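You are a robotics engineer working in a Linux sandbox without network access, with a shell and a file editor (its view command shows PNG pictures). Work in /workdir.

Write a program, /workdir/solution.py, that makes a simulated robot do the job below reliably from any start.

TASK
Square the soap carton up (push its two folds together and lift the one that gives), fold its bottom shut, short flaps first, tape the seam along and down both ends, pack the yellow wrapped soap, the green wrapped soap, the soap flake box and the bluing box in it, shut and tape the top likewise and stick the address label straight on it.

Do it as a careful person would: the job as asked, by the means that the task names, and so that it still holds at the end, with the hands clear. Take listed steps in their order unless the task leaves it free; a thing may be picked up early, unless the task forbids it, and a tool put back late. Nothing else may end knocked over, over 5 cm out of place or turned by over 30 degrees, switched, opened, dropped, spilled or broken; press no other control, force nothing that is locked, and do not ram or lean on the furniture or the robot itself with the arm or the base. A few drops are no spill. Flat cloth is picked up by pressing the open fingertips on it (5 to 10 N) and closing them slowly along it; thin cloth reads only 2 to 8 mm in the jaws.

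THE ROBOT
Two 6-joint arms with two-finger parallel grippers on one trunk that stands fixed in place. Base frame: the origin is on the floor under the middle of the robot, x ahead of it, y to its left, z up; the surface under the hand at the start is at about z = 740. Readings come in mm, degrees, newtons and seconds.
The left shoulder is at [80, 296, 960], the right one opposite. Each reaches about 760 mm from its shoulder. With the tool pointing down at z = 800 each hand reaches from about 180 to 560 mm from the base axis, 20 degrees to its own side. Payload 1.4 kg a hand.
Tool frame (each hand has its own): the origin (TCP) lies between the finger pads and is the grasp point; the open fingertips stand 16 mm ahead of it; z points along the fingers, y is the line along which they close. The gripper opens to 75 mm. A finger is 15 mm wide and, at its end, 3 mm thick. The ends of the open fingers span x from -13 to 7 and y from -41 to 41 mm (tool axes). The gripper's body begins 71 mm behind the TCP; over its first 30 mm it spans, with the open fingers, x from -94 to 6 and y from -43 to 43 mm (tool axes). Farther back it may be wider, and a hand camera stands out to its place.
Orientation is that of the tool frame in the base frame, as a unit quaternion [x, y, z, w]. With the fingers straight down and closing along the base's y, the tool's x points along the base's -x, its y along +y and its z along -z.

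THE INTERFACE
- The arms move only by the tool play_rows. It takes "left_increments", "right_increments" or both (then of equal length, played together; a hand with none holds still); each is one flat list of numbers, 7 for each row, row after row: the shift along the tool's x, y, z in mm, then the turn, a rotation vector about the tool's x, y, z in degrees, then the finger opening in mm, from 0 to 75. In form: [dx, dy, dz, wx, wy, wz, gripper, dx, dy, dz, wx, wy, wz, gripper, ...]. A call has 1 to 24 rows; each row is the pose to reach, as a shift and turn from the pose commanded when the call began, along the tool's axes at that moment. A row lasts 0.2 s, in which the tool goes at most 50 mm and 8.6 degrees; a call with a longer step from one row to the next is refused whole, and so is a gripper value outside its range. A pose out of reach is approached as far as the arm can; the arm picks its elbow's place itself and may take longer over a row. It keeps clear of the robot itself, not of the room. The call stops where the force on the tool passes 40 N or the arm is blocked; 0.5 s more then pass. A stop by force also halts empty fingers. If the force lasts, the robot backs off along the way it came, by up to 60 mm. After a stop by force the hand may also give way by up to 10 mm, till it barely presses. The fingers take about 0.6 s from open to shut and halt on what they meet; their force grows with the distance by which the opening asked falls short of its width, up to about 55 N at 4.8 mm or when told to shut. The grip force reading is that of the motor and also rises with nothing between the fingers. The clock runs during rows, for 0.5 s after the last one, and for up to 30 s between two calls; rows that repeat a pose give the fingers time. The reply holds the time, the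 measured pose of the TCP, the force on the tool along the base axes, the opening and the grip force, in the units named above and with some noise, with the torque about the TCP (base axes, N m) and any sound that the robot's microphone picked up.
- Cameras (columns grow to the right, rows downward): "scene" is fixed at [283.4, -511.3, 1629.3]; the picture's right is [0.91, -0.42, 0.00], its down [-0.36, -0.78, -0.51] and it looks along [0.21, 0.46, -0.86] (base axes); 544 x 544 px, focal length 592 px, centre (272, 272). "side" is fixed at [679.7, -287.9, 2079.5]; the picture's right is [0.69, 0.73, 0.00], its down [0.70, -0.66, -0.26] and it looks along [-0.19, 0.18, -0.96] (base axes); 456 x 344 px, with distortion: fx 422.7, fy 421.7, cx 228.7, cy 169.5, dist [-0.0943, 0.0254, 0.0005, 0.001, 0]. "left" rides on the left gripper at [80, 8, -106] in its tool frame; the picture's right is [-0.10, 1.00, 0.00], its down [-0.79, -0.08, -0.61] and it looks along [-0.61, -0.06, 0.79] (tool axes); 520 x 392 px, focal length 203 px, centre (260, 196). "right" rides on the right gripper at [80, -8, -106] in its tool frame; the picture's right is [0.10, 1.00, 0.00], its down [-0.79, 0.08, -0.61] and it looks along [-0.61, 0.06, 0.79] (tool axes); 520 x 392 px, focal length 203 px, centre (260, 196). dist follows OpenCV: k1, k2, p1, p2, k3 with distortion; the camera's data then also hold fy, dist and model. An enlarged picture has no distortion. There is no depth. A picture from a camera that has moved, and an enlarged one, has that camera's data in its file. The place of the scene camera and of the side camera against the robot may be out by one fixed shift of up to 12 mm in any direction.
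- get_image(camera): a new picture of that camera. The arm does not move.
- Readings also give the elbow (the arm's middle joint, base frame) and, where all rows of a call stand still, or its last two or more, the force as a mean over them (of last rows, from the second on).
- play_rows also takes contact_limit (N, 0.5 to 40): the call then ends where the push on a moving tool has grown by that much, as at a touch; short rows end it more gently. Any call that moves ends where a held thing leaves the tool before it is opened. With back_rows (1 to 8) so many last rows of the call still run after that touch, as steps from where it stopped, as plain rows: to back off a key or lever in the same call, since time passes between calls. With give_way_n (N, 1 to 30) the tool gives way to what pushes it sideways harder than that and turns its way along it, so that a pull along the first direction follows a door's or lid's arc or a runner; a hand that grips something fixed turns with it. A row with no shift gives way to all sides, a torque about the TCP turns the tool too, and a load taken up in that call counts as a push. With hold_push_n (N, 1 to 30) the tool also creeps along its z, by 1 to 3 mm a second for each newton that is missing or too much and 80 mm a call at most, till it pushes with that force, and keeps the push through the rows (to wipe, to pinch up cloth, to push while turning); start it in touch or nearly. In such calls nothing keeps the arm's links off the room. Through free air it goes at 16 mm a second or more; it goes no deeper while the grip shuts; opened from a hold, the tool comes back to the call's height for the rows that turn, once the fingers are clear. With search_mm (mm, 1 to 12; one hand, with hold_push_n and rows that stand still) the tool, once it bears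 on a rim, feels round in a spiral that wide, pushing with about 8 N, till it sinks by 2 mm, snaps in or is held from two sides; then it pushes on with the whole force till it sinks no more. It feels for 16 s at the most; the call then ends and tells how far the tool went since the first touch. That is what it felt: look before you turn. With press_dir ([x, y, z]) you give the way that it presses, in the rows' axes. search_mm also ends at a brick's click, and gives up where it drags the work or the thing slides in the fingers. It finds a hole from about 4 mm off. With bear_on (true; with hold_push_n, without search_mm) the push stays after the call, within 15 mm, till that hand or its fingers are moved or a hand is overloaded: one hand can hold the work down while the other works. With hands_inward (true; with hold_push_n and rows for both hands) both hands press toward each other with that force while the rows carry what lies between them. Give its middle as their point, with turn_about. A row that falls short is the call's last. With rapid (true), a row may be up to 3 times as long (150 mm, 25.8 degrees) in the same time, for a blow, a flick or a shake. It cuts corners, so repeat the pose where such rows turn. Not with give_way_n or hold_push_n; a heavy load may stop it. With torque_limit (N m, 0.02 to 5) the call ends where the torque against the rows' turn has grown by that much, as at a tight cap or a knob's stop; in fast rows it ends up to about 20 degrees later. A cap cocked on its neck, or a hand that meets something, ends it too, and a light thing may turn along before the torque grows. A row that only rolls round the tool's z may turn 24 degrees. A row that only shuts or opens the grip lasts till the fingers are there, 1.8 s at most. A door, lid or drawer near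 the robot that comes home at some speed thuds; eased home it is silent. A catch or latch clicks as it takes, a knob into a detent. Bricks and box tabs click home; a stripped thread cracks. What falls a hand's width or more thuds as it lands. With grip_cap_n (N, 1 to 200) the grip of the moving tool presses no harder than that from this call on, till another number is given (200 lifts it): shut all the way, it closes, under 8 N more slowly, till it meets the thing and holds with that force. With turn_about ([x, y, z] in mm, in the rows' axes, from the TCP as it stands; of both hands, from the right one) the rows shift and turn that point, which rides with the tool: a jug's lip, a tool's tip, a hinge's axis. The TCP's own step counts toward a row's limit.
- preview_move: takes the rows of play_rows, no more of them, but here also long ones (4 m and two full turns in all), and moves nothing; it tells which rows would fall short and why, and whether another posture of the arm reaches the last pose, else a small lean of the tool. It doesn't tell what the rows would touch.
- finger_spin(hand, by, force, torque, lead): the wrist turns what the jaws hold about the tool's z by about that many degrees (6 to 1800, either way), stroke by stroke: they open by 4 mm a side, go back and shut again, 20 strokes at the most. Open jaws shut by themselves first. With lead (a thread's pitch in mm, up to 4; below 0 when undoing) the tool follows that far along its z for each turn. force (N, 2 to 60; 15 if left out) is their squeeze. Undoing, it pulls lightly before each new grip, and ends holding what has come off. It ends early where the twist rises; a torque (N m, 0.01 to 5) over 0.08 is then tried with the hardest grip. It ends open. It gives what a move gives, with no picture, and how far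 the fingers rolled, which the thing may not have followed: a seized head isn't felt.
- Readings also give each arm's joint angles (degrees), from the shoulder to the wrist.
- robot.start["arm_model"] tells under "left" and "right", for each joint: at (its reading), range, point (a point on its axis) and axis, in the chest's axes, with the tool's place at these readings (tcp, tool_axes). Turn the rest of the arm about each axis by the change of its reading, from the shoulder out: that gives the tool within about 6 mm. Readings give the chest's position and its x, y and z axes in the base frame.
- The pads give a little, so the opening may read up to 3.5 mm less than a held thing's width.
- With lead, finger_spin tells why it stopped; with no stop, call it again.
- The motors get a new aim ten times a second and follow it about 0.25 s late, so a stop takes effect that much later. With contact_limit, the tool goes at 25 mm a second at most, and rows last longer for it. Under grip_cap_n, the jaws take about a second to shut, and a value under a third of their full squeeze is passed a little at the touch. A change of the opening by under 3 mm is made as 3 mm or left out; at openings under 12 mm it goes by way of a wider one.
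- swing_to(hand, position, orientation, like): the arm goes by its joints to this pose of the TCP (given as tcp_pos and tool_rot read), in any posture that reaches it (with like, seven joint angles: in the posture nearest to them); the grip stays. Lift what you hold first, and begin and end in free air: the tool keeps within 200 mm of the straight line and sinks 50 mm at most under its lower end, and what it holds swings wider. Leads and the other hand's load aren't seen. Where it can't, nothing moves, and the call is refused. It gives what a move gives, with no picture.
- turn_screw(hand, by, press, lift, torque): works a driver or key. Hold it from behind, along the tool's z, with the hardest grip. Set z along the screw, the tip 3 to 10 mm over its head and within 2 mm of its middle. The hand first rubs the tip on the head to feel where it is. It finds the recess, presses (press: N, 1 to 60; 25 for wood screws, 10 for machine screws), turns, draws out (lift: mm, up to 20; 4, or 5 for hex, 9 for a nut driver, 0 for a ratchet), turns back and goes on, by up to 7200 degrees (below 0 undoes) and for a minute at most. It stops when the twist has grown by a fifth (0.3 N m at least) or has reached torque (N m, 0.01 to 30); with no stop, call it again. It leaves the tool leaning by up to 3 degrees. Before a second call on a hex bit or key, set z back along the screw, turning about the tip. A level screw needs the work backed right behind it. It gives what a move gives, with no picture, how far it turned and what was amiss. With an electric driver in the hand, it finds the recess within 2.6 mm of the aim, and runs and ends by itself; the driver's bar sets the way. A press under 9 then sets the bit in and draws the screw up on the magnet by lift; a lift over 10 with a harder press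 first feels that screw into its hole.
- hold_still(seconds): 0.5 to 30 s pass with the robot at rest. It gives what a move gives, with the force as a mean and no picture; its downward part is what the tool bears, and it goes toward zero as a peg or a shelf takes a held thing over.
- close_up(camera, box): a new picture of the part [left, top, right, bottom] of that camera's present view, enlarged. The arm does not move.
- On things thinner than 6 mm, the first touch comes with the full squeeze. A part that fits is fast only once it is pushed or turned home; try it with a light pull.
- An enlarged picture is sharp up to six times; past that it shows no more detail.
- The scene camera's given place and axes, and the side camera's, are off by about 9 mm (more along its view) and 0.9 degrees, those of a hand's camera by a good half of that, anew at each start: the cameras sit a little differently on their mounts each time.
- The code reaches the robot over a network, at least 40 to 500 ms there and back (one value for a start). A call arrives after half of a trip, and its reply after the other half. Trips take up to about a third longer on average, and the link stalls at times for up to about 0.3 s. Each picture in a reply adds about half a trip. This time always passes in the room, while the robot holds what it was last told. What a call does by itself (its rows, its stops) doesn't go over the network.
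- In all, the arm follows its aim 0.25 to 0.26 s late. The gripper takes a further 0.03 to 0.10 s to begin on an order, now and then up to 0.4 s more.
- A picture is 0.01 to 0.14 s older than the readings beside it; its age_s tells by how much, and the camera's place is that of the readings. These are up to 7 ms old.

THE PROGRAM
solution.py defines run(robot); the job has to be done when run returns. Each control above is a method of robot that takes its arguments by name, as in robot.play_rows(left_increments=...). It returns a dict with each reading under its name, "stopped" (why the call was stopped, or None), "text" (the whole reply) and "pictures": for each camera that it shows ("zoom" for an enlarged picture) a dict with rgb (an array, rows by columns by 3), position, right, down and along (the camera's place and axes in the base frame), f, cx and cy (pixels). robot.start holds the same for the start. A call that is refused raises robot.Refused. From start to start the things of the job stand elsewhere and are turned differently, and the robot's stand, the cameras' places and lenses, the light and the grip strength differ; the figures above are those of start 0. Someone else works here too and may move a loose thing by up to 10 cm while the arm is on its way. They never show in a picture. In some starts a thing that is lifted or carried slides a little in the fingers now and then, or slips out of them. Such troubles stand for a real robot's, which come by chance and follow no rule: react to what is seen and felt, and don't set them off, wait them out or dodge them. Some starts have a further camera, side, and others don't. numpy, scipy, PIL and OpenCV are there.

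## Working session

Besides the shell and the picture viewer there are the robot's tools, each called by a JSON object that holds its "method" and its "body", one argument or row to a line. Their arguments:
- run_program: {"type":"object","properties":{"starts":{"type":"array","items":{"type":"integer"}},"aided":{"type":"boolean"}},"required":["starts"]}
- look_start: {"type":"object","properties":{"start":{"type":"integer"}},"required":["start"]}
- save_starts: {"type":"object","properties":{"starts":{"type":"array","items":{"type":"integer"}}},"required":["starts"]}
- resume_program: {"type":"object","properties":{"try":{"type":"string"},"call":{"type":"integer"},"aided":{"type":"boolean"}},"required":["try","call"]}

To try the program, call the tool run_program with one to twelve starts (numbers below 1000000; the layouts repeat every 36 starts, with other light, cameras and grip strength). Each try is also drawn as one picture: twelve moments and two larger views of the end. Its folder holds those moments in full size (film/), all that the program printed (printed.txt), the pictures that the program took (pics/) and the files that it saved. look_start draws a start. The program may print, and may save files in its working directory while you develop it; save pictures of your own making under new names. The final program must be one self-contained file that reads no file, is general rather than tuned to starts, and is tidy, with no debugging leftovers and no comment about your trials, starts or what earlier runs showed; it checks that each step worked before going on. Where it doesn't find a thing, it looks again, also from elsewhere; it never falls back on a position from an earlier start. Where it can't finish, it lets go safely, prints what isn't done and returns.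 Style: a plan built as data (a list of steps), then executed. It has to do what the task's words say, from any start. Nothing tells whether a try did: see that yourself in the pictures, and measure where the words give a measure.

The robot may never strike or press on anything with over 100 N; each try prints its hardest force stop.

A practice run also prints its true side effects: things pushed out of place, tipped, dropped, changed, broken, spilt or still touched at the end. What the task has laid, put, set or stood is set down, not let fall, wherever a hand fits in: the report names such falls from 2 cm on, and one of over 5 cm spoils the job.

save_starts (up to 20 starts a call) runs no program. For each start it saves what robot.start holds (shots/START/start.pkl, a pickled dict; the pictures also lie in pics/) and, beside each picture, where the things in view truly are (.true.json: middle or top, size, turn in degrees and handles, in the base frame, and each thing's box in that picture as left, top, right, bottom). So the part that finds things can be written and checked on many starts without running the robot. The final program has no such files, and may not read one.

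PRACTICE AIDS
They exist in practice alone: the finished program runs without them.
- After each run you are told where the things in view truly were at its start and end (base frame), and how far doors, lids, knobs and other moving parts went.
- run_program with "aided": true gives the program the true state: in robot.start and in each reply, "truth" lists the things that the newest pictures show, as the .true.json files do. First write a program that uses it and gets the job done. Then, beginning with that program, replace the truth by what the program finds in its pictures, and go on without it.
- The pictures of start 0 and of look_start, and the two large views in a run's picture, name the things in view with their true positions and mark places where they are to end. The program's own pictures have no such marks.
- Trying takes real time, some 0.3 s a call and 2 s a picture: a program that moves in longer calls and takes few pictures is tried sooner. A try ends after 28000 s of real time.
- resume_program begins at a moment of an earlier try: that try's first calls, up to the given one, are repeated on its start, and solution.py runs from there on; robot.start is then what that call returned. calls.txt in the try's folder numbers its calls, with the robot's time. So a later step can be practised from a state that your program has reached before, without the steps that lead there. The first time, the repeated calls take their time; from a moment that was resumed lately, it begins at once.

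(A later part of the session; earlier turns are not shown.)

View /workdir/dev/t.png

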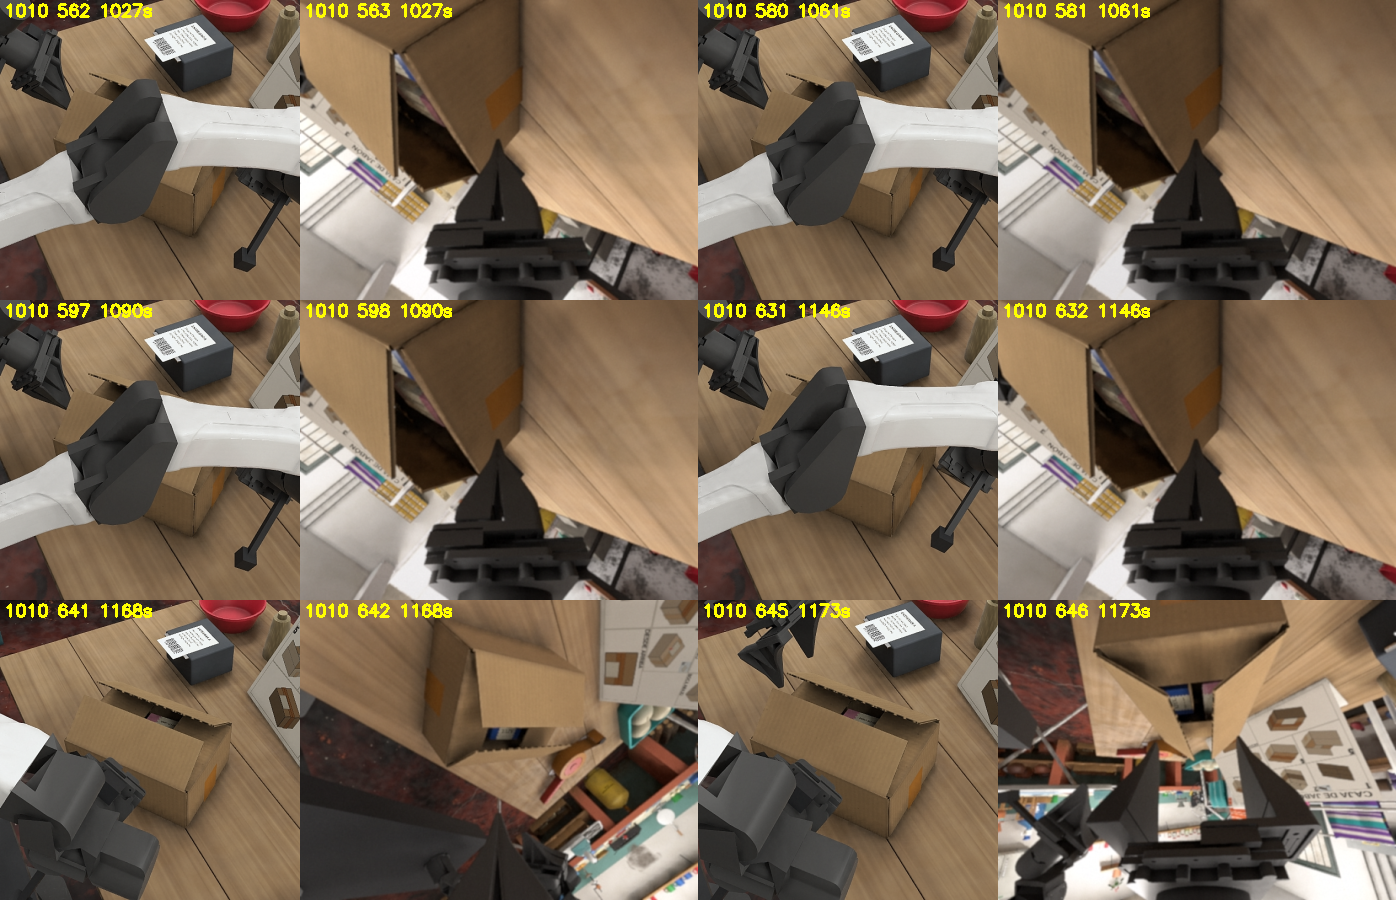

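```bash
cd /workdir; W=220 dev/lg 080 195 "turn it upright" | head -32; grep -n "def dev_lag" -A8 dev/dbg.py; grep -n "def pushing" -A14 src/*.py | cut -d- -f3-
```

```text
--- 11 turn it upright
 pinch left [52.6 37.6 -18.2] 0.2
 pinch right [57.3 46.1 -18 ] 0.2
 v0507_carton m=0.32 slr [415.8 -176.5 876.5] 33.8 moved 1 0.0 err [-0.2 -2.2 0.5] -0.6 TRUE [416 -174.3 876 ] yaw 34.4 top [0 0 -100] walls 89.3 {'bb': 91, 'fb': 91, 'ft': 1, 'lb': 103, 'rb': 102}
STOP ['stops so far: 1', 'stopped in row 11 (left hand): the arm was blocked; the commanded pose is now the measured one']
 LAG l 69 F 0.6 pinch_evenly
TROUBLE turn it upright stopped: stopped in row 11 (left hand): the arm was blocked; the commanded pose is now the measured one [('turn_upright', 2149), ('carry', 2089), ('pinch_evenly', 2057), ('both', 621), ('follow', 
 l t=515 p [319.9 -72.8 849 ] err [0 0 0] [0 0 0] F [0.3 -0.3 -0.4] op 0.0 room 23
 r t=515 p [474.6 -303.7 850.1] err [0 0 0] [0 0 0] F [-0.7 -0.4 -0.9] op 0.0 room 30
 v0529_carton m=0.39 slr [416.5 -177.2 876.5] 33.8 moved 1 0.0 err [0.3 -1.9 0.5] -0.6 TRUE [416.2 -175.3 876 ] yaw 34.4 top [0 0 -100] walls 89.3 {'bb': 91, 'fb': 91, 'lb': 103, 'rb': 102}
 pinch left [52.6 37.6 -18.2] 0.2
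 pinch right [57.3 46.1 -18 ] 0.2
 v0540_carton m=0.32 slr [416.5 -178 876.5] 33.8 moved 1 0.0 err [0.5 -2.7 0.5] -0.6 TRUE [416 -175.3 876 ] yaw 34.4 top [0 0 -100] walls 89.3 {'bb': 91, 'fb': 91, 'lb': 103, 'rb': 102}
 LAG l 62 F 6.7 pinch_evenly
 misses [-1.6 0 0.2] [1.4 -0 2.3]
 LAG l 62 F 7.1 pinch_evenly
 misses [-0.6 -0 -0.5] [0.7 0 -1 ]
 pinched l t=552 p [322.4 -79 852 ] err [-14 30.3 -38.2] [9.9 4 -0.4] F [-3.7 6 0.2] op 0.0 room 22
 pinched r t=552 p [469.9 -300.6 851.6] err [19.3 -23.6 -13.5] [-5.2 -6 -0.8] F [4.7 -6.4 -1.2] op 0.0 room 24
 pinched TRUE [416.1 -176.9 877 ] yaw 35.2 top [0 0 -100] walls 89.4 {'bb': 90, 'fb': 91, 'lb': 102, 'rb': 102}
 LAG l 56 F 7.1 carry
 carry l t=556 p [336.9 -67.4 926.8] err [-13.1 26.1 -39.6] [9.2 4.3 -0.6] F [-4.4 4.8 -2.9] op 0.0 room 23
 carry r t=556 p [490.1 -285.4 933.1] err [19 -22.6 -10.5] [-4.6 -5.8 -0.5] F [1.9 -4 -2.1] op 0.0 room 9
 carry TRUE [413.7 -179.3 864 ] yaw 35.1 top [-34 -20 92] walls 89.3 {'fb': 91, 'lb': 102, 'rb': 98}
 carry l t=559 p [292.9 -97.8 910 ] err [-12 27.5 -35.2] [10 3.2 -1 ] F [-4.1 4.8 1.4] op 0.0 room 15
 carry r t=559 p [444.1 -318 909.1] err [18.4 -22.1 -14.4] [-4.6 -6.3 0.3] F [6.9 -6.7 -1 ] op 0.0 room 9
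 carry TRUE [374.4 -207.2 839.7] yaw 37.1 top [-50 -33 80] walls 89.4 {'fb': 91, 'lb': 102, 'rb': 98}
 carry l t=564 p [361.8 -59.8 852.6] err [-6.8 27.1 -25.4] [7.5 2.4 1.5] F [-5.4 9.7 2.5] op 0.0 room 26
 carry r t=564 p [516.5 -276.4 851.1] err [32.5 -25.8 3.3] [-4.4 -10 -0.6] F [9.2 -6.4 2.3] op 0.0 room 26
 carry TRUE [419.7 -185.6 792 ] yaw 38.5 top [0 0 100] walls 89.4 {'fb': 91, 'lb': 101, 'rb': 98}
 v0575_carton m=0.34 slr [412.2 -184.5 792.2] 38.2 moved 11 3.2 err [-0.2 -1.9 0.2] 0.1 TRUE [412.5 -182.6 792 ] yaw 38.1 top [0 0 100] walls 89.3 {'bb': 90, 'rb': 98}
DONE 11 turn it upright call 308 t=578.6 real 989 cpu 115
13:def dev_lag(rig, h):
14-    lag = rig.told[h].gap(rig.read(h))[0]
15-    if lag > 53: log('   LAG', h[0], '%.0f' % lag, 'F %.1f' % np.linalg.norm(rig.reply[h + '_ft_force']), [f.name for f in traceback.extract_stack() if f.name not in ('follow', 'go', 'both', 'dev_lag')][-1])
16-def dump(name, x): pickle.dump(x, open(name, 'wb'))
17-def plain(v): return dict(rgb=v.rgb, camera=v.camera, f=v.f, centre=v.centre, told=(v.told.p, v.told.R), pose=(v.pose.p, v.pose.R), free=v.free, cast=v.cast, joints=getattr(v, 'joints', None))
18-def unplain(d):
19-    v = View.__new__(View); v.cast = np.zeros(3); v.__dict__.update(d); v.told = Pose(*d['told']); v.pose = Pose(*d['pose']); return v
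20-class Spy:
21-    def __init__(self, robot):
src/a_base.py:176:def pushing(hand, pose, force, point=TIP):
    """The pose to command so that the soft arm stands at pose, exerting force at a tool point."""
    q = inverse(hand, pose)
    slopes = np.array([forward(hand, q + d)(point) - forward(hand, q - d)(point) for d in 0.5 * np.eye(6)])
    torques = np.degrees(slopes) @ np.asarray(force, float) / 1000
    return forward(hand, q + np.degrees(torques / STIFFNESS))
```

```bash
cd /workdir; for f in runs/080*/log.txt; do awk -v f=$(echo $f | cut -c15-17) '/^--- /{step=$2} /misses/{sub(/ *misses */,""); gsub(/  +/," "); s=s" | "$0} /LAG.*pinch_evenly/{s=s" L"$2$3} /pinched l/{if (s!="") print f, step, s; s=""}' $f; done | cut -c1-230
```

```text
180 5  | [2. 0. 2.8] [0.7 0. 1.6]
180 11  Ll60 | [-2.6 0. 1.2] [ 0.3 -0. 0.7] Ll60 | [ 0.9 -0. 0.1] [-1.3 -0. -1.3]
181 5  | [ 0.5 -0. 4. ] [-1.2 -0. 0.8] | [-0.9 0. 0.1] [-1. 0. -1.3]
181 11  Ll59 | [-2.7 0. 1.1] [0.4 0. 2. ] Ll59 | [-2.6 0. 1.4] [ 0.5 0. -0.5]
187 5  | [ 2.3 -0. 2.6] [ 2.5 -0. 1.7]
187 11  Ll61 | [-1.5 0. 1.8] [ 0.7 -0. 1.8]
189 5  | [ 0.5 -0. 1.3] [ 0.4 -0. 0.2]
189 11  Ll60 | [-1. -0. 2.1] [0.1 0. 2.2]
190 5  | [-0.1 0. 0.2] [-0.5 -0. 0.6]
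190 11  Ll62 | [-3. -0. 2.1] [-1.1 -0. 1.9]
191 5  | [0.6 0. 5.4] [-0.8 -0. 1. ] | [-2. 0. -2.2] [-1.2 0. -0.7]
191 11  Ll62 | [-1.7 0. -0. ] [-0.2 0. 0.7]
192 5  | [-0.1 0. 1.3] [ 0.1 -0. 0.6]
192 11  Ll62 | [-1.7 -0. 0.6] [ 0.7 -0. 0.7]
193 5  | [1.6 0. 2.8] [-0.2 0. 1.5]
193 11  Ll60 | [-2.6 0. 3.7] [-1.3 -0. 2.5]
194 5  | [ 1.8 -0. 2.5] [0.7 0. 0.9]
194 11  Ll62 | [-1.3 0. 3. ] [ 0.2 -0. 1.1]
195 5  | [2.5 0. 4.8] [-0.9 0. 1. ] | [-2.5 -0. -1.4] [-1.1 -0. -3. ]
195 11  Ll69 Ll62 | [-1.6 0. 0.2] [ 1.4 -0. 2.3] Ll62 | [-0.6 -0. -0.5] [ 0.7 0. -1. ]
196 5  | [-1. 0. -0.5] [1.7 0. 0.2]
196 11  Ll60 | [-3. -0. 1.] [-0.3 0. -1.1] Ll60 | [-0.3 0. 0.5] [-1.8 0. -1.6]
```

```bash
cd /workdir; grep -h -A2 "STOP.*blocked" runs/0[6-8]*/log.txt | grep -v "^--" | grep -E "STOP|LAG" | sed -E "s/.*stopped in (row [0-9]+ \([a-z]+ hand\)): the arm was blocked( \([a-z ]+\))?.*/\1\2/" | paste -sd' ' | sed 's/row/\nrow/g' | cut -c1-130 | sort | uniq -c | sort -rn | head -40; grep -h "LAG" runs/080*/log.txt | awk '{k=$2" "$NF; if ($3>m[k]) m[k]=$3; n[k]++} END{for (k in m) print k, n[k], m[k]}'
```

```text
      3 row 12 (left hand) 
      1 row 6 (right hand) (hand on something outside) 
      1 row 5 (left hand) (arm near the other arm) 
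      1 row 24 (left hand) (hand on something outside)    LAG l 99 F 1.1 draw_near 
      1 row 21 (right hand) (hand on something outside) 
      1 row 16 (left hand) (hand on something outside) 
      1 row 14 (right hand)    LAG r 81 F 2.4 run_tape 
      1 row 14 (right hand)    LAG r 75 F 1.7 run_tape 
      1 row 11 (left hand)    LAG l 69 F 0.6 pinch_evenly
      1 row 11 (left hand)    LAG l 68 F 0.9 pinch_evenly 
      1 row 10 (right hand) (hand on something outside)    LAG r 185 F 4.3 put 
      1 
l slide 11 64
l carry 11 57
l run_tape 115 102
l square_up 12 73
r travel 2 416
r square_up 11 116
r slide 8 66
l draw_near 11 84
l pinch_evenly 16 69
l press_flaps_shut 25 101
```

```bash
cd /workdir; python3 dev/cv.py 081 1030 -l 395 640
```

```text
159:397 160:399 161:399Z 162:400I 163:410 164:411 165:412Z 166:413I 167:413Z 168:417 169:419 170:422 171:423Z 172:424I 173:425Z 174:433 175:436 176:436Z 177:437I 178:440 179:442 180:443 181:444 182:446 183:448 184:449 185:451 186:452I 187:455 188:461 189:463 190:463I 191:466 192:468 193:470 194:473 195:474 196:477 197:479 198:481 199:485 200:487 201:493 202:495 203:498 204:500 205:502 206:504 207:506 208:507 209:509 210:511 211:515 212:522 213:523 214:525 215:527 216:529 217:530 218:537 219:538 220:539Z 221:539Z 222:540Z 223:542Z 224:543Z 225:543Z 226:552 227:552Z 228:553I 229:553I 230:557 231:560 232:564 233:567 234:572 235:575 236:576 237:583 238:584 239:584Z 240:585Z 241:586Z 242:597 243:598Z 244:599Z 245:599Z 246:610 247:611 248:613 249:613Z 250:614Z 251:615Z 252:617I 253:617I 254:618I
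```

```bash
cd /workdir; H=300 C=4 python3 dev/cv.py 081 1030:220,227,228,229,239-241,252-254
```

```text
10
```

View /workdir/dev/t.png

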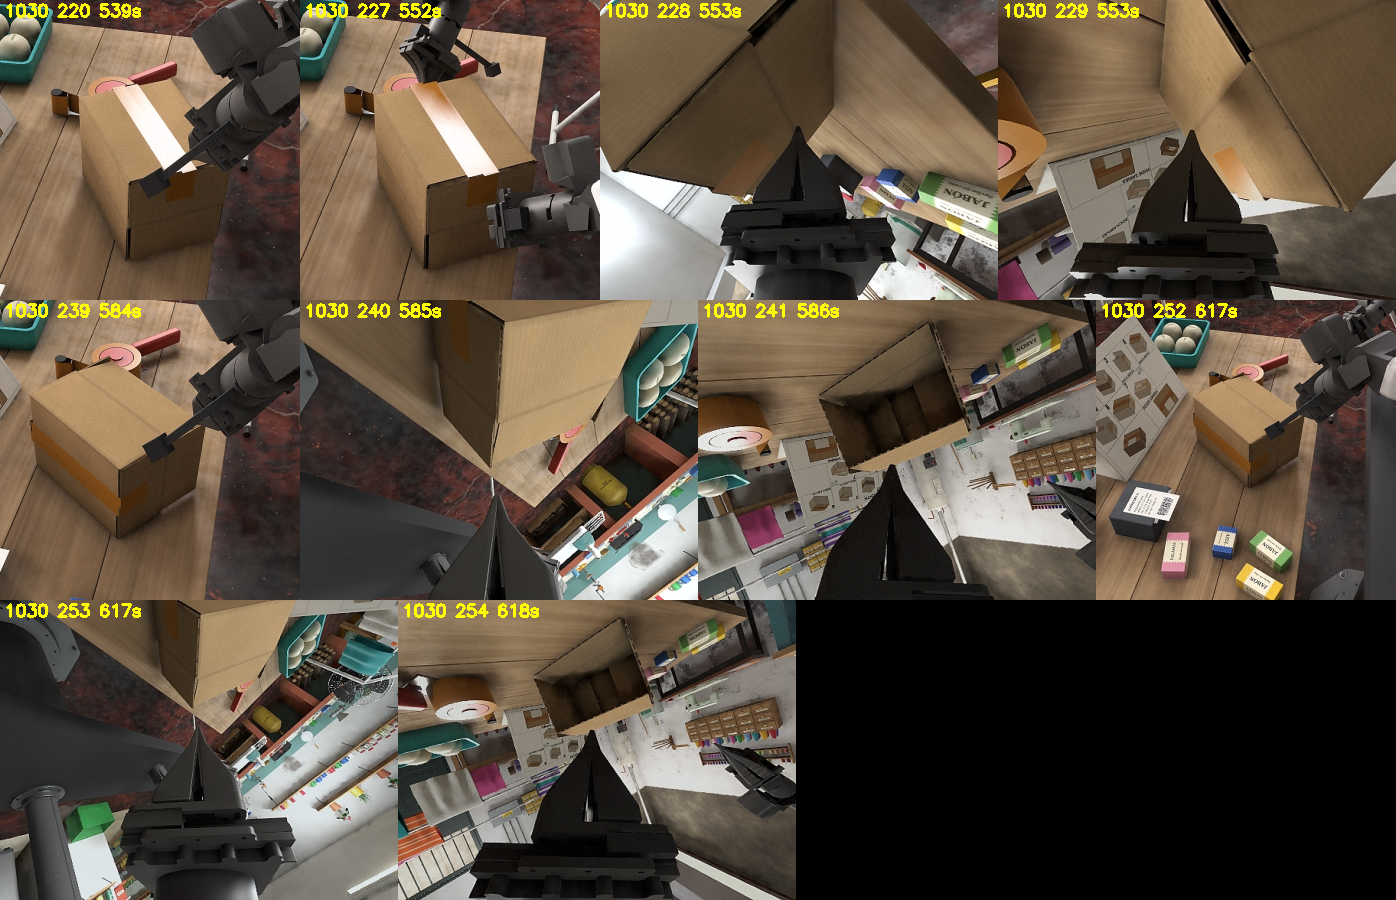

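```bash
cd /workdir; cat src/h_see.py src/f_carton.py; sed -n 1,22p dev/lib.py
```

```text
# ---------------------------------------------------------------- fitting models to pictures

# Ranges of log(red / green), log(blue / green) and the brightest channel; yellow may be paler where it is less red.
COLOURS = {"yellow": ((-0.08, 0.31), (-3, -0.25), (80, 256)), "orange": ((0.33, 0.75), (-3, -0.52), (45, 256)),
           "green": ((-0.8, -0.14), (-1.2, -0.2), (40, 256)), "blue": ((-1.5, -0.08), (0.24, 2), (45, 256)),
           "pink": ((0.13, 0.52), (-0.03, 0.3), (95, 256)), "red": ((0.55, 2), (-0.5, 0.1), (75, 256)),
           "wood": ((0.1, 0.42), (-0.62, -0.17), (45, 256)), "white": ((-0.13, 0.1), (-0.1, 0.16), (125, 256)),
           "dark": ((-0.35, 0.15), (-0.15, 0.4), (0, 105))}
WOOD = vec(0.21, 0, -0.33)
DIRECTIONS = 12


def chroma(rgb):
    logs = np.log(rgb.astype(np.float32) + 8)
    return logs - logs[..., 1:2]


def coloured(rgb, cast, colour):
    tint = chroma(rgb) - cast
    values = (tint[..., 0], tint[..., 2] + 1.5 * (colour == "yellow") * tint[..., 0], rgb.max(-1))
    return np.all([(v > low) & (v < high) for v, (low, high) in zip(values, COLOURS[colour])], 0).astype(np.float32)


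def hidden(eye, points, blocks):
    """Which points lie behind one of the blocks."""
    places, axes, sizes = (np.array(v) for v in zip(*[(b.pose.p, b.pose.R, b.size) for b in blocks]))
    start, ray = (points - places[:, None]) @ axes, (eye - points) @ axes + 1e-9
    half = np.sign(ray) * (sizes[:, None] / 2 - 0.7)
    enter, leave = ((-half - start) / ray).max(2), ((half - start) / ray).min(2)
    return ((leave > np.maximum(enter, 0)) & (enter < 1)).any(0)


def mosaic(views, colour, grid, screens=(), other=False):
    """For each point of a level grid, the share of the views of it that show this (or an other) colour there."""
    seen = [v.sees(grid) for v in views]
    if screens:
        seen = [s & ~hidden(v.pose.p, grid.reshape(-1, 3), screens).reshape(s.shape) for v, s in zip(views, seen)]
    shown = [s * np.abs(other - v.sample(coloured(v.rgb, v.cast, colour), grid)) for v, s in zip(views, seen)]
    return (np.sum(shown, 0) / (np.sum(seen, 0) + 0.3)).astype(np.float32)


class Model:
    """What a thing looks like, in its own frame: blocks, points on edges and spots of colour."""

    def __init__(self, blocks, spacing, outlined=None):
        self.blocks, self.spacing, self.marks = blocks, spacing, np.zeros((0, 8))
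        for block in blocks if outlined is None else outlined:
            corners = block.corners()
            for i in range(8):
                for j in {i | 1, i | 2, i | 4} - {i}:
                    self.add_line(corners[i], corners[j])

    def add(self, marks):
        """Each mark is a place, the run of its edge, the number of its colour (-1 on an edge) and a weight."""
        self.marks = np.vstack([self.marks, marks])

    def add_line(self, a, b):
        count = int(round(np.linalg.norm(b - a) / self.spacing))
        if count:
            run = unit(b - a)
            self.add([(*p, *run, -1, 1) for p in a + (b - a) * (np.arange(count)[:, None] + 0.5) / count])

    def add_circle(self, centre, radius):
        self.add([(*(centre + radius * vec(cos(a), sin(a), 0)), -sin(a), cos(a), 0, -1, 1)
                  for a in np.arange(0, 360, math.degrees(self.spacing / radius))])

    def add_spots(self, colour, weight, xs, ys, zs):
        self.add([(x, y, z, 1, 0, 0, list(COLOURS).index(colour), weight) for x in xs for y in ys for z in zs])


class Clues:
    """Edges by direction, and colours, in the part of a view that shows the space around a place."""

    def __init__(self, view, place, radius, screens):
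        self.view, self.screens, self.maps = view, list(screens), {}
        self.scale = view.f / max(math.dist(place, view.pose.p), 100)
        pixels = view.project(Block(Pose(place), [2 * radius] * 3).corners())
        size = np.array(view.rgb.shape[1::-1])
        self.low = np.clip(pixels.min(0), 0, size - 8).astype(int)
        high = np.clip(pixels.max(0) if pixels.min() > -9999 else size, self.low + 8, size).astype(int)
        part = np.s_[self.low[1]:high[1], self.low[0]:high[0]]
        self.rgb, self.free = view.rgb[part], view.free[part].astype(np.float32)
        smooth = cv2.GaussianBlur(np.log(self.rgb.astype(np.float32) + 15), (0, 0), max(0.6, 0.9 * self.scale))
        channels = smooth @ np.float32([[0.33, 1.5, -0.7], [0.34, -1.5, -0.7], [0.33, 0, 1.4]]) * max(1, 1.4 * self.scale)
        gx, gy = (cv2.Sobel(channels, cv2.CV_32F, *d, scale=1 / 8) for d in ((1, 0), (0, 1)))
        xx, xy, yy = (gx * gx).sum(2), (gx * gy).sum(2), (gy * gy).sum(2)
        across = [np.sqrt(np.abs(xx * sin(a) ** 2 - 2 * xy * sin(a) * cos(a) + yy * cos(a) ** 2))
                  for a in np.arange(DIRECTIONS) * 180 / DIRECTIONS]
        excess = [np.maximum(g - 2 * across[k - DIRECTIONS // 2], 0) for k, g in enumerate(across)]
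        self.edges = [np.sqrt(np.minimum(e / 0.12, 2)) * e / (e + 0.008) * self.free for e in excess]

    def blurred(self, image, mm):
        sigma = max(mm * self.scale, 0.5)
        return cv2.GaussianBlur(image, (0, 0), sigma) if sigma < 3 else cv2.stackBlur(image, (int(2.4 * sigma) * 2 + 1,) * 2)

    def map(self, channel, blur):
        if (channel, blur) not in self.maps:
            if channel < DIRECTIONS:
                edges = self.edges[channel]
                image = (self.blurred(edges, blur) - self.blurred(edges, 4 * blur + 4)) * (1 + blur / 2)
            else:
                image = self.blurred(coloured(self.rgb, self.view.cast, list(COLOURS)[channel - DIRECTIONS]), blur)
            self.maps[channel, blur] = image * self.free
        return self.maps[channel, blur]

    def scores(self, model, pose, shifts, blur):
        """The summed clues under the visible marks for each shift of the pose, and how much was in view."""
        marks = model.marks[~hidden(pose.inv()(self.view.pose.p), model.marks[:, :3], model.blocks)]
        points = pose(marks[:, :3])
        if self.screens:
            shown = ~hidden(self.view.pose.p, points, self.screens)
            marks, points = marks[shown], points[shown]
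        if not len(marks):
            return np.zeros(len(shifts)), 0.0
        run = self.view.project(points + marks[:, 3:6] @ pose.R.T) - self.view.project(points)
        direction = np.round(np.arctan2(run[:, 1], run[:, 0]) / np.pi * DIRECTIONS) % DIRECTIONS
        channels = np.where(marks[:, 6] < 0, direction, DIRECTIONS + marks[:, 6]).astype(int)
        weights = marks[:, 7] * np.where(marks[:, 6] < 0, np.minimum(1, np.linalg.norm(run, axis=1) / self.scale), 1)
        weights *= min(1.0, self.scale) ** 0.5
        pixels = (self.view.project(points[:, None] + shifts) - self.low).astype(np.float32).clip(-1e4, 1e4)
        total = np.zeros(len(shifts))
        for channel in set(channels):
            part = pixels[channels == channel]
            total += weights[channels == channel] @ cv2.remap(self.map(channel, blur), part, None, cv2.INTER_LINEAR)
        return total, np.maximum(weights, 0) @ self.view.sees(points[None])[0]


class Sight:
    """Several views of the space around a place, in which to fit a model."""

    def __init__(self, views, place, radius, screens=()):
        around = place + level_grid(*[np.linspace(-0.6, 0.6, 7) * radius] * 2, 0)
        worth = [v.sees(around).mean() * (v.f / math.dist(place, v.pose.p)) ** 0.5 for v in views]
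        self.clues = [Clues(views[i], place, radius, screens) for i in np.argsort(worth)[-5:] if worth[i] > 0]

    def scores(self, model, pose, shifts, blur):
        return sum((c.scores(model, pose, shifts, blur)[0] for c in self.clues), np.zeros(len(shifts)))

    def match(self, model, pose, blur=1.2):
        """How well the model fits at this pose: from about 0 by chance to about 1."""
        parts = [c.scores(model, pose, np.zeros((1, 3)), blur) for c in self.clues]
        return sum(p[0][0] for p in parts) / (sum(p[1] for p in parts) + 0.12 * len(model.marks))

    def best_near(self, model, pose, reach, swing, step, count=1):
        """The best distinct poses on a grid of level shifts and turns about the upright."""
        radius = np.linalg.norm((model.marks[:, :3] @ pose.R.T)[:, :2], axis=1).mean()
        offsets = step * np.arange(-int(reach / step), int(reach / step) + 1.0)
        shifts = level_grid(offsets, offsets, 0).reshape(-1, 3)
        yaws = np.linspace(-swing, swing, 2 * math.ceil(math.radians(swing) * radius / step) + 1)
        scores = np.array([self.scores(model, Pose(pose.p, rz(a) @ pose.R), shifts, max(1.2, 0.7 * step)) for a in yaws])
        found = []
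        for _ in range(count):
            i, j = np.unravel_index(scores.argmax(), scores.shape)
            found.append(Pose(pose.p + shifts[j], rz(yaws[i]) @ pose.R))
            scores[np.ix_(np.abs(yaws - yaws[i]) < math.degrees(2.5 * step / radius),
                          np.linalg.norm(shifts - shifts[j], axis=1) < 2.5 * step)] = -np.inf
        return found

    def fit(self, model, guess, reach, swing):
        """The pose within reach (mm) and swing (degrees) of a guess at which the model fits best."""
        radius = np.linalg.norm((model.marks[:, :3] @ guess.R.T)[:, :2], axis=1).mean()
        poses = self.best_near(model, guess, reach, swing, 8, 3) if reach > 8 else [guess]
        poses = [self.best_near(model, p, 9, math.degrees(6 / radius), 3)[0] for p in poses]
        pose = max(poses, key=lambda p: self.scores(model, p, np.zeros((1, 3)), 2.1)[0])
        return self.best_near(model, pose, 3, math.degrees(2.4 / radius), 0.75)[0]

# ---------------------------------------------------------------- the carton

BOARD, FLAP = 3.5, 86.0
HALF_LENGTH, HALF_WIDTH, SHORT_HINGE, LONG_HINGE = 121.75, 86.75, 47.0, 50.5
FLAPS = {"left": (0, 1), "right": (0, -1), "far": (1, 0), "near": (-1, 0)}
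LONG_FLAPS = ("far", "near")


def flap_frame(box, flap, angle):
    """Frame on the hinge of an upper flap: x out of its outer face, z up the flap. box is the frame
    of the standing carton: in the middle of its walls, y along the seam to the left, z up."""
    x, y = FLAPS[flap]
    return box @ Pose((x * HALF_WIDTH, y * HALF_LENGTH, LONG_HINGE if x else SHORT_HINGE),
                      rz(heading((x, y))) @ ry(-angle))


def carton_blocks(box, angles, solid=True):
    """The standing carton as blocks: its walls down to the table, and the upper flaps at these angles."""
    depth = box.p[2] - TABLE
    blocks = [Block(flap_frame(box, f, a) @ Pose((0, 0, FLAP / 2)), (BOARD, 233 if FLAPS[f][0] else 163, FLAP))
              for f, a in angles.items()]
    if solid:
        return blocks + [Block(box @ Pose((0, 0, (SHORT_HINGE - depth) / 2)), (177, 247, SHORT_HINGE + depth))]
    return blocks + [Block(flap_frame(box, f, 0) @ Pose((0, 0, -(depth + 50) / 2)),
                           (BOARD, 247 if FLAPS[f][0] else 177, depth + 50)) for f in FLAPS]


def fingertip(axes, normal, opening=0.0, side=0):
    """The point of a fingertip, in the tool frame, that meets a face with this outward normal."""
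    return vec(0.5, side * (opening / 2 + 1), 13.5) - vec(6.5, 1.5, 2.5) * np.tanh(3 * axes.T @ normal)


def touching(axes, point, normal, gap=0.0, opening=0.0, side=0):
    return Pose(point + gap * normal - axes @ fingertip(axes, normal, opening, side), axes)


def on_flap(box, flap, angle, radius, along, axes, gap=0.0, opening=0.0, side=0):
    """The hand with a fingertip on the outer face of a flap; along counts toward the box's x or y."""
    frame = flap_frame(box, flap, angle)
    point = frame((BOARD / 2, 0, radius)) + along * box.R[:, 1 if FLAPS[flap][0] else 0]
    return touching(axes, point, frame.R[:, 0], gap, opening, side)


def flap_push(box, flap, angle, radius):
    """The force that a flap takes, this far from its hinge, on its way to being shut."""
    moment = (290 if FLAPS[flap][0] else 205) * min(1.0, 0.1 + angle / 60)
    return -moment / radius * flap_frame(box, flap, angle).R[:, 0]


def blend(x, at, knots):
    """Numbers between rows of x, which hold at the knots."""
    return np.array([np.interp(at, knots, column) for column in np.reshape(x, (len(knots), -1)).T])
import glob, os
os.chdir('/workdir/dev')
for f in sorted(glob.glob('/workdir/src/[a-y]_*.py')) + ['/workdir/dev/dbg.py']:
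    exec(compile(open(f).read(), f, 'exec'))
os.chdir('/workdir')
def log(*a): print(*a, flush=True)
def save(img, name='t'): cv2.imwrite(f'/workdir/dev/{name}.png', img[..., ::-1])
def grid_of(ims, cols):
    h = max(i.shape[0] for i in ims); w = max(i.shape[1] for i in ims)
    ims = [np.pad(i, ((0, h - i.shape[0]), (0, w - i.shape[1]), (0, 0))) for i in ims]
    ims += [np.zeros_like(ims[0])] * (-len(ims) % cols)
    return np.vstack([np.hstack(ims[i:i + cols]) for i in range(0, len(ims), cols)])
def why(stances,obstacles=[]):
    for i,s in enumerate(stances):
        for h,p in s.poses.items():
            q=inverse(h,p); B=hand_balls(h,p,s.openings.get(h,0),q)
            c=clearances(B,s.work+[TABLE_TOP]); d=clearances(B,list(obstacles)+s.others+ROBOT); n=len(FINGER_BALLS)*2
            print('   ',i,h[0],np.round(q).astype(int),'finger %.0f body %.0f(%d) obst %.0f(%d)'%(c[20:n].min(),c[n:].min(),c[n:].argmin(),d.min(),d.argmin()-n),'strain %.1f'%strain(s,list(obstacles)).max())
def ck(run, what):
    """the job as it was after a step of a run"""
    for l in open('/workdir/runs/%s/log.txt' % run):
        if l.startswith('DONE') and what in l:
```

```bash
cd /workdir; grep -n "class Carton" -A75 src/i_things.py | cut -d- -f2- | head -110; sed -n 1,62p src/c_calib.py; grep -n "def keep" -A12 dev/dbg.py | cut -c1-220
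```

```text
63:class Carton:
    """The carton's frame, the angle between its walls and the angles of its upper and lower flaps."""

    def __init__(self, pose, wall=90.0, upper=OPEN, lower=OPEN):
        self.pose, self.wall, self.upper, self.lower = pose, wall, dict(upper), dict(lower)

    def panels(self):
        walls = [Block(frame, (BOARD, 240, 2 * LONG_HINGE) if FLAPS[f][0] else (BOARD, 170, 2 * SHORT_HINGE))
                 for f, frame in wall_frames(self.wall).items()]
        return walls + [flap_block(self.wall, f, angles[f], end)
                        for end, angles in ((1, self.upper), (-1, self.lower)) for f in FLAPS]

    def blocks(self):
        return [panel.moved(self.pose) for panel in self.panels()]

    def model(self):
        """The creases of flaps that stand in line with their walls are faint, and count less; a shut seam may be taped."""
        model = Model(self.panels(), 24)
        if self.upper == SHUT:
            model.marks[(np.abs(model.marks[:, 0]) < 3) & (model.marks[:, 2] > SHORT_HINGE), 7] = 0.15
            for x in (-24, 24):
                model.add_line(vec(x, -120, LONG_HINGE + BOARD / 2), vec(x, 120, LONG_HINGE + BOARD / 2))
        for flap, frame in wall_frames(self.wall).items():
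            out, _, up = frame.inv()(model.marks[:, :3]).T
            for end, angles in ((1, self.upper), (-1, self.lower)):
                on_hinge = np.hypot(out, end * up - (LONG_HINGE if FLAPS[flap][0] else SHORT_HINGE)) < 3
                model.marks[on_hinge & (abs(angles[flap]) < 20), 7] = 0.3
        return model

    def flap_model(self, flap, angle):
        """The carton with one upper flap set to an angle, and only that flap outlined."""
        panels = Carton(self.pose, self.wall, {**self.upper, flap: angle}, self.lower).panels()
        return Model(panels, 12, [flap_block(self.wall, flap, angle)])

    def sheared(self, wall):
        """The open carton about the same middle, with another angle between its walls."""
        rise = 85 * (sin(wall) - sin(self.wall)) * self.lies()
        return Carton(self.pose.shifted(rise * UP), wall)

    def squared(self):
        """The frame that the standing carton will have once its short flaps have made it square."""
        return self.pose @ Pose(R=rz((self.wall - 90) / 2))

    def lies(self):
        return self.pose.R[2, 2] < 0.5

    def front(self):
        """While it lies on its front wall: the middle of that wall on the table, x toward the top flaps."""
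        return self.pose @ lying(Pose(), self.wall).inv()


def lying(front, wall):
    """The carton's frame as it lies on its front wall, whose middle is given on the table."""
    return front @ Pose((0, -85 * cos(wall), BOARD + 85 * sin(wall)), ry(-90))


def standing(x, y, yaw, upright):
    """The carton's frame as it stands on its shut bottom, or else upside down on its open top flaps."""
    return Pose((x, y, TABLE + LONG_HINGE + (BOARD / 2 if upright else FLAP)), rz(yaw))


class Table:
    """The table top: its near and left edges, and what stands along its back, from views of it."""

    def __init__(self, views):
        grid = level_grid(np.arange(120, 900, 5.0), np.arange(-760, 620, 5.0), TABLE)
        xs, ys = grid[:, 0, 0], grid[0, :, 1]
        wood = mosaic(views, "wood", grid)
        across = np.median(wood[:, (ys > -560) & (ys < 200)], axis=1)
        self.near = xs[np.cumsum(across - 0.4)[xs < 450].argmin()] + 2.5
        along = np.percentile(wood[(xs > self.near + 10) & (xs < self.near + 330)], 70, axis=0)
        self.left = ys[np.cumsum(along - 0.4).argmax()] + 2.5

    def holds(self, points, margin=0.0):
        x, y = points[..., 0], points[..., 1]
        return (x > self.near + margin) & (x < self.near + 600) & (y < self.left - margin) & (y > self.left - 1200)

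# ---------------------------------------------------------------- pictures

class View:
    """A picture with the pose of its camera (axes: right, down, along)."""

    def __init__(self, picture, camera, pose=None):
        self.rgb, self.camera = picture["rgb"], camera
        self.f, self.centre = picture["f"], vec(picture["cx"], picture["cy"])
        axes = np.column_stack([picture[k] for k in ("right", "down", "along")])
        self.told = Pose(picture["position"], Rotation.from_matrix(axes).as_matrix())
        self.pose = pose or self.told
        self.free, self.cast = np.ones(self.rgb.shape[:2], np.uint8), np.zeros(3)

    def project(self, points):
        """Array indices (column, row) of points; those behind the camera land far outside."""
        local = (np.asarray(points, float) - self.pose.p) @ self.pose.R
        depth = local[..., 2:]
        pixels = self.centre - 0.5 + self.f * local[..., :2] / np.maximum(depth, 5)
        return np.where(depth > 5, pixels, -1e4)

    def rays(self, pixels):
        flat = (np.asarray(pixels, float) + 0.5 - self.centre) / self.f
        return np.concatenate([flat, np.ones_like(flat[..., :1])], -1) @ self.pose.R.T

    def mask_out(self, balls):
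        """Marks the pixels in which these balls show as not free."""
        rows, columns = self.free.shape
        rays = self.rays(np.stack(np.meshgrid(np.arange(1.5, columns, 4), np.arange(1.5, rows, 4)), -1))
        offsets = balls[:, :3] - self.pose.p
        far, radius = np.linalg.norm(offsets, axis=1), balls[:, 3] + 6
        tangent = np.where(far > radius + 25, np.sqrt(np.abs(far ** 2 - radius ** 2)), np.inf)
        covered = (rays / np.linalg.norm(rays, axis=2, keepdims=True) @ offsets.T > tangent).any(2)
        covered = cv2.morphologyEx(covered.astype(np.uint8), cv2.MORPH_CLOSE, np.ones((5, 5)))
        self.free = 1 - cv2.resize(covered, (columns, rows), interpolation=cv2.INTER_NEAREST)

    def sample(self, image, points, smooth=cv2.INTER_LINEAR):
        """Values of an image of this view at a two-dimensional array of points."""
        pixels = np.clip(self.project(points), -1e4, 1e4).astype(np.float32)
        return cv2.remap(image, pixels[..., 0], pixels[..., 1], smooth)

    def sees(self, points):
        return self.sample(self.free, points, cv2.INTER_NEAREST) > 0


def level_grid(xs, ys, z):
    x, y = np.meshgrid(xs, ys, indexing="ij")
    return np.stack([x, y, np.full_like(x, z)], -1)


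# ---------------------------------------------------------------- self-calibration

FINGERTIPS = np.array([[7, -39.8, 15.7], [7, 39.8, 15.7]])


def find_fingertips(views):
    """Pixels of both open fingertips: they are the part that is colourless in every view."""
    colour = np.percentile([v.rgb[140:230].astype(np.float32) @ vec(1.5, 0, -1) for v in views], 70, axis=0)
    colour = cv2.resize(colour.astype(np.float32), None, fx=4, fy=4, interpolation=cv2.INTER_CUBIC)
    tips = []
    for first, last in ((170, 245), (275, 350)):
        part = colour[:, 4 * first:4 * last]
72:def keep(job, kind, views, model, pose, size, **more):
73-    DEV.n += 1; name = 'v%04d_%s' % (job.rig.reply['time_s'], kind)
74-    if views:
75-        cv2.imwrite(name + '.png', np.hstack([overlay(v, model, pose, size) for v in views[:3]])[..., ::-1])
76-        pdump(name + '.pkl', dict(views=[plain(v) for v in views], pose=pose, truth=fresh(), obstacles=job.obstacles('carton')[len(job.clutter):], **more))
77-    return name
78-def nearest(D, names, p):
79-    c = [t for t in D.values() if t['name'] in names]
80-    return min(c, key=lambda t: np.linalg.norm(t['centre'] - p)) if c else None
81-GOOD_NAMES = ('wrapped soap', 'soap flake box', 'bluing box')
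82-def dev_survey(job, views):
83-    D = fresh(999); pairs = []
84-    for p, names in [(g.pose.p, GOOD_NAMES) for g in job.goods.values()] + [(job.feeder.p, ('address label',)), (job.gun((-141.5, 50.5, 0)), ('red tape gun',)), (job.carton.front().p, ('soap carton',))]:
```

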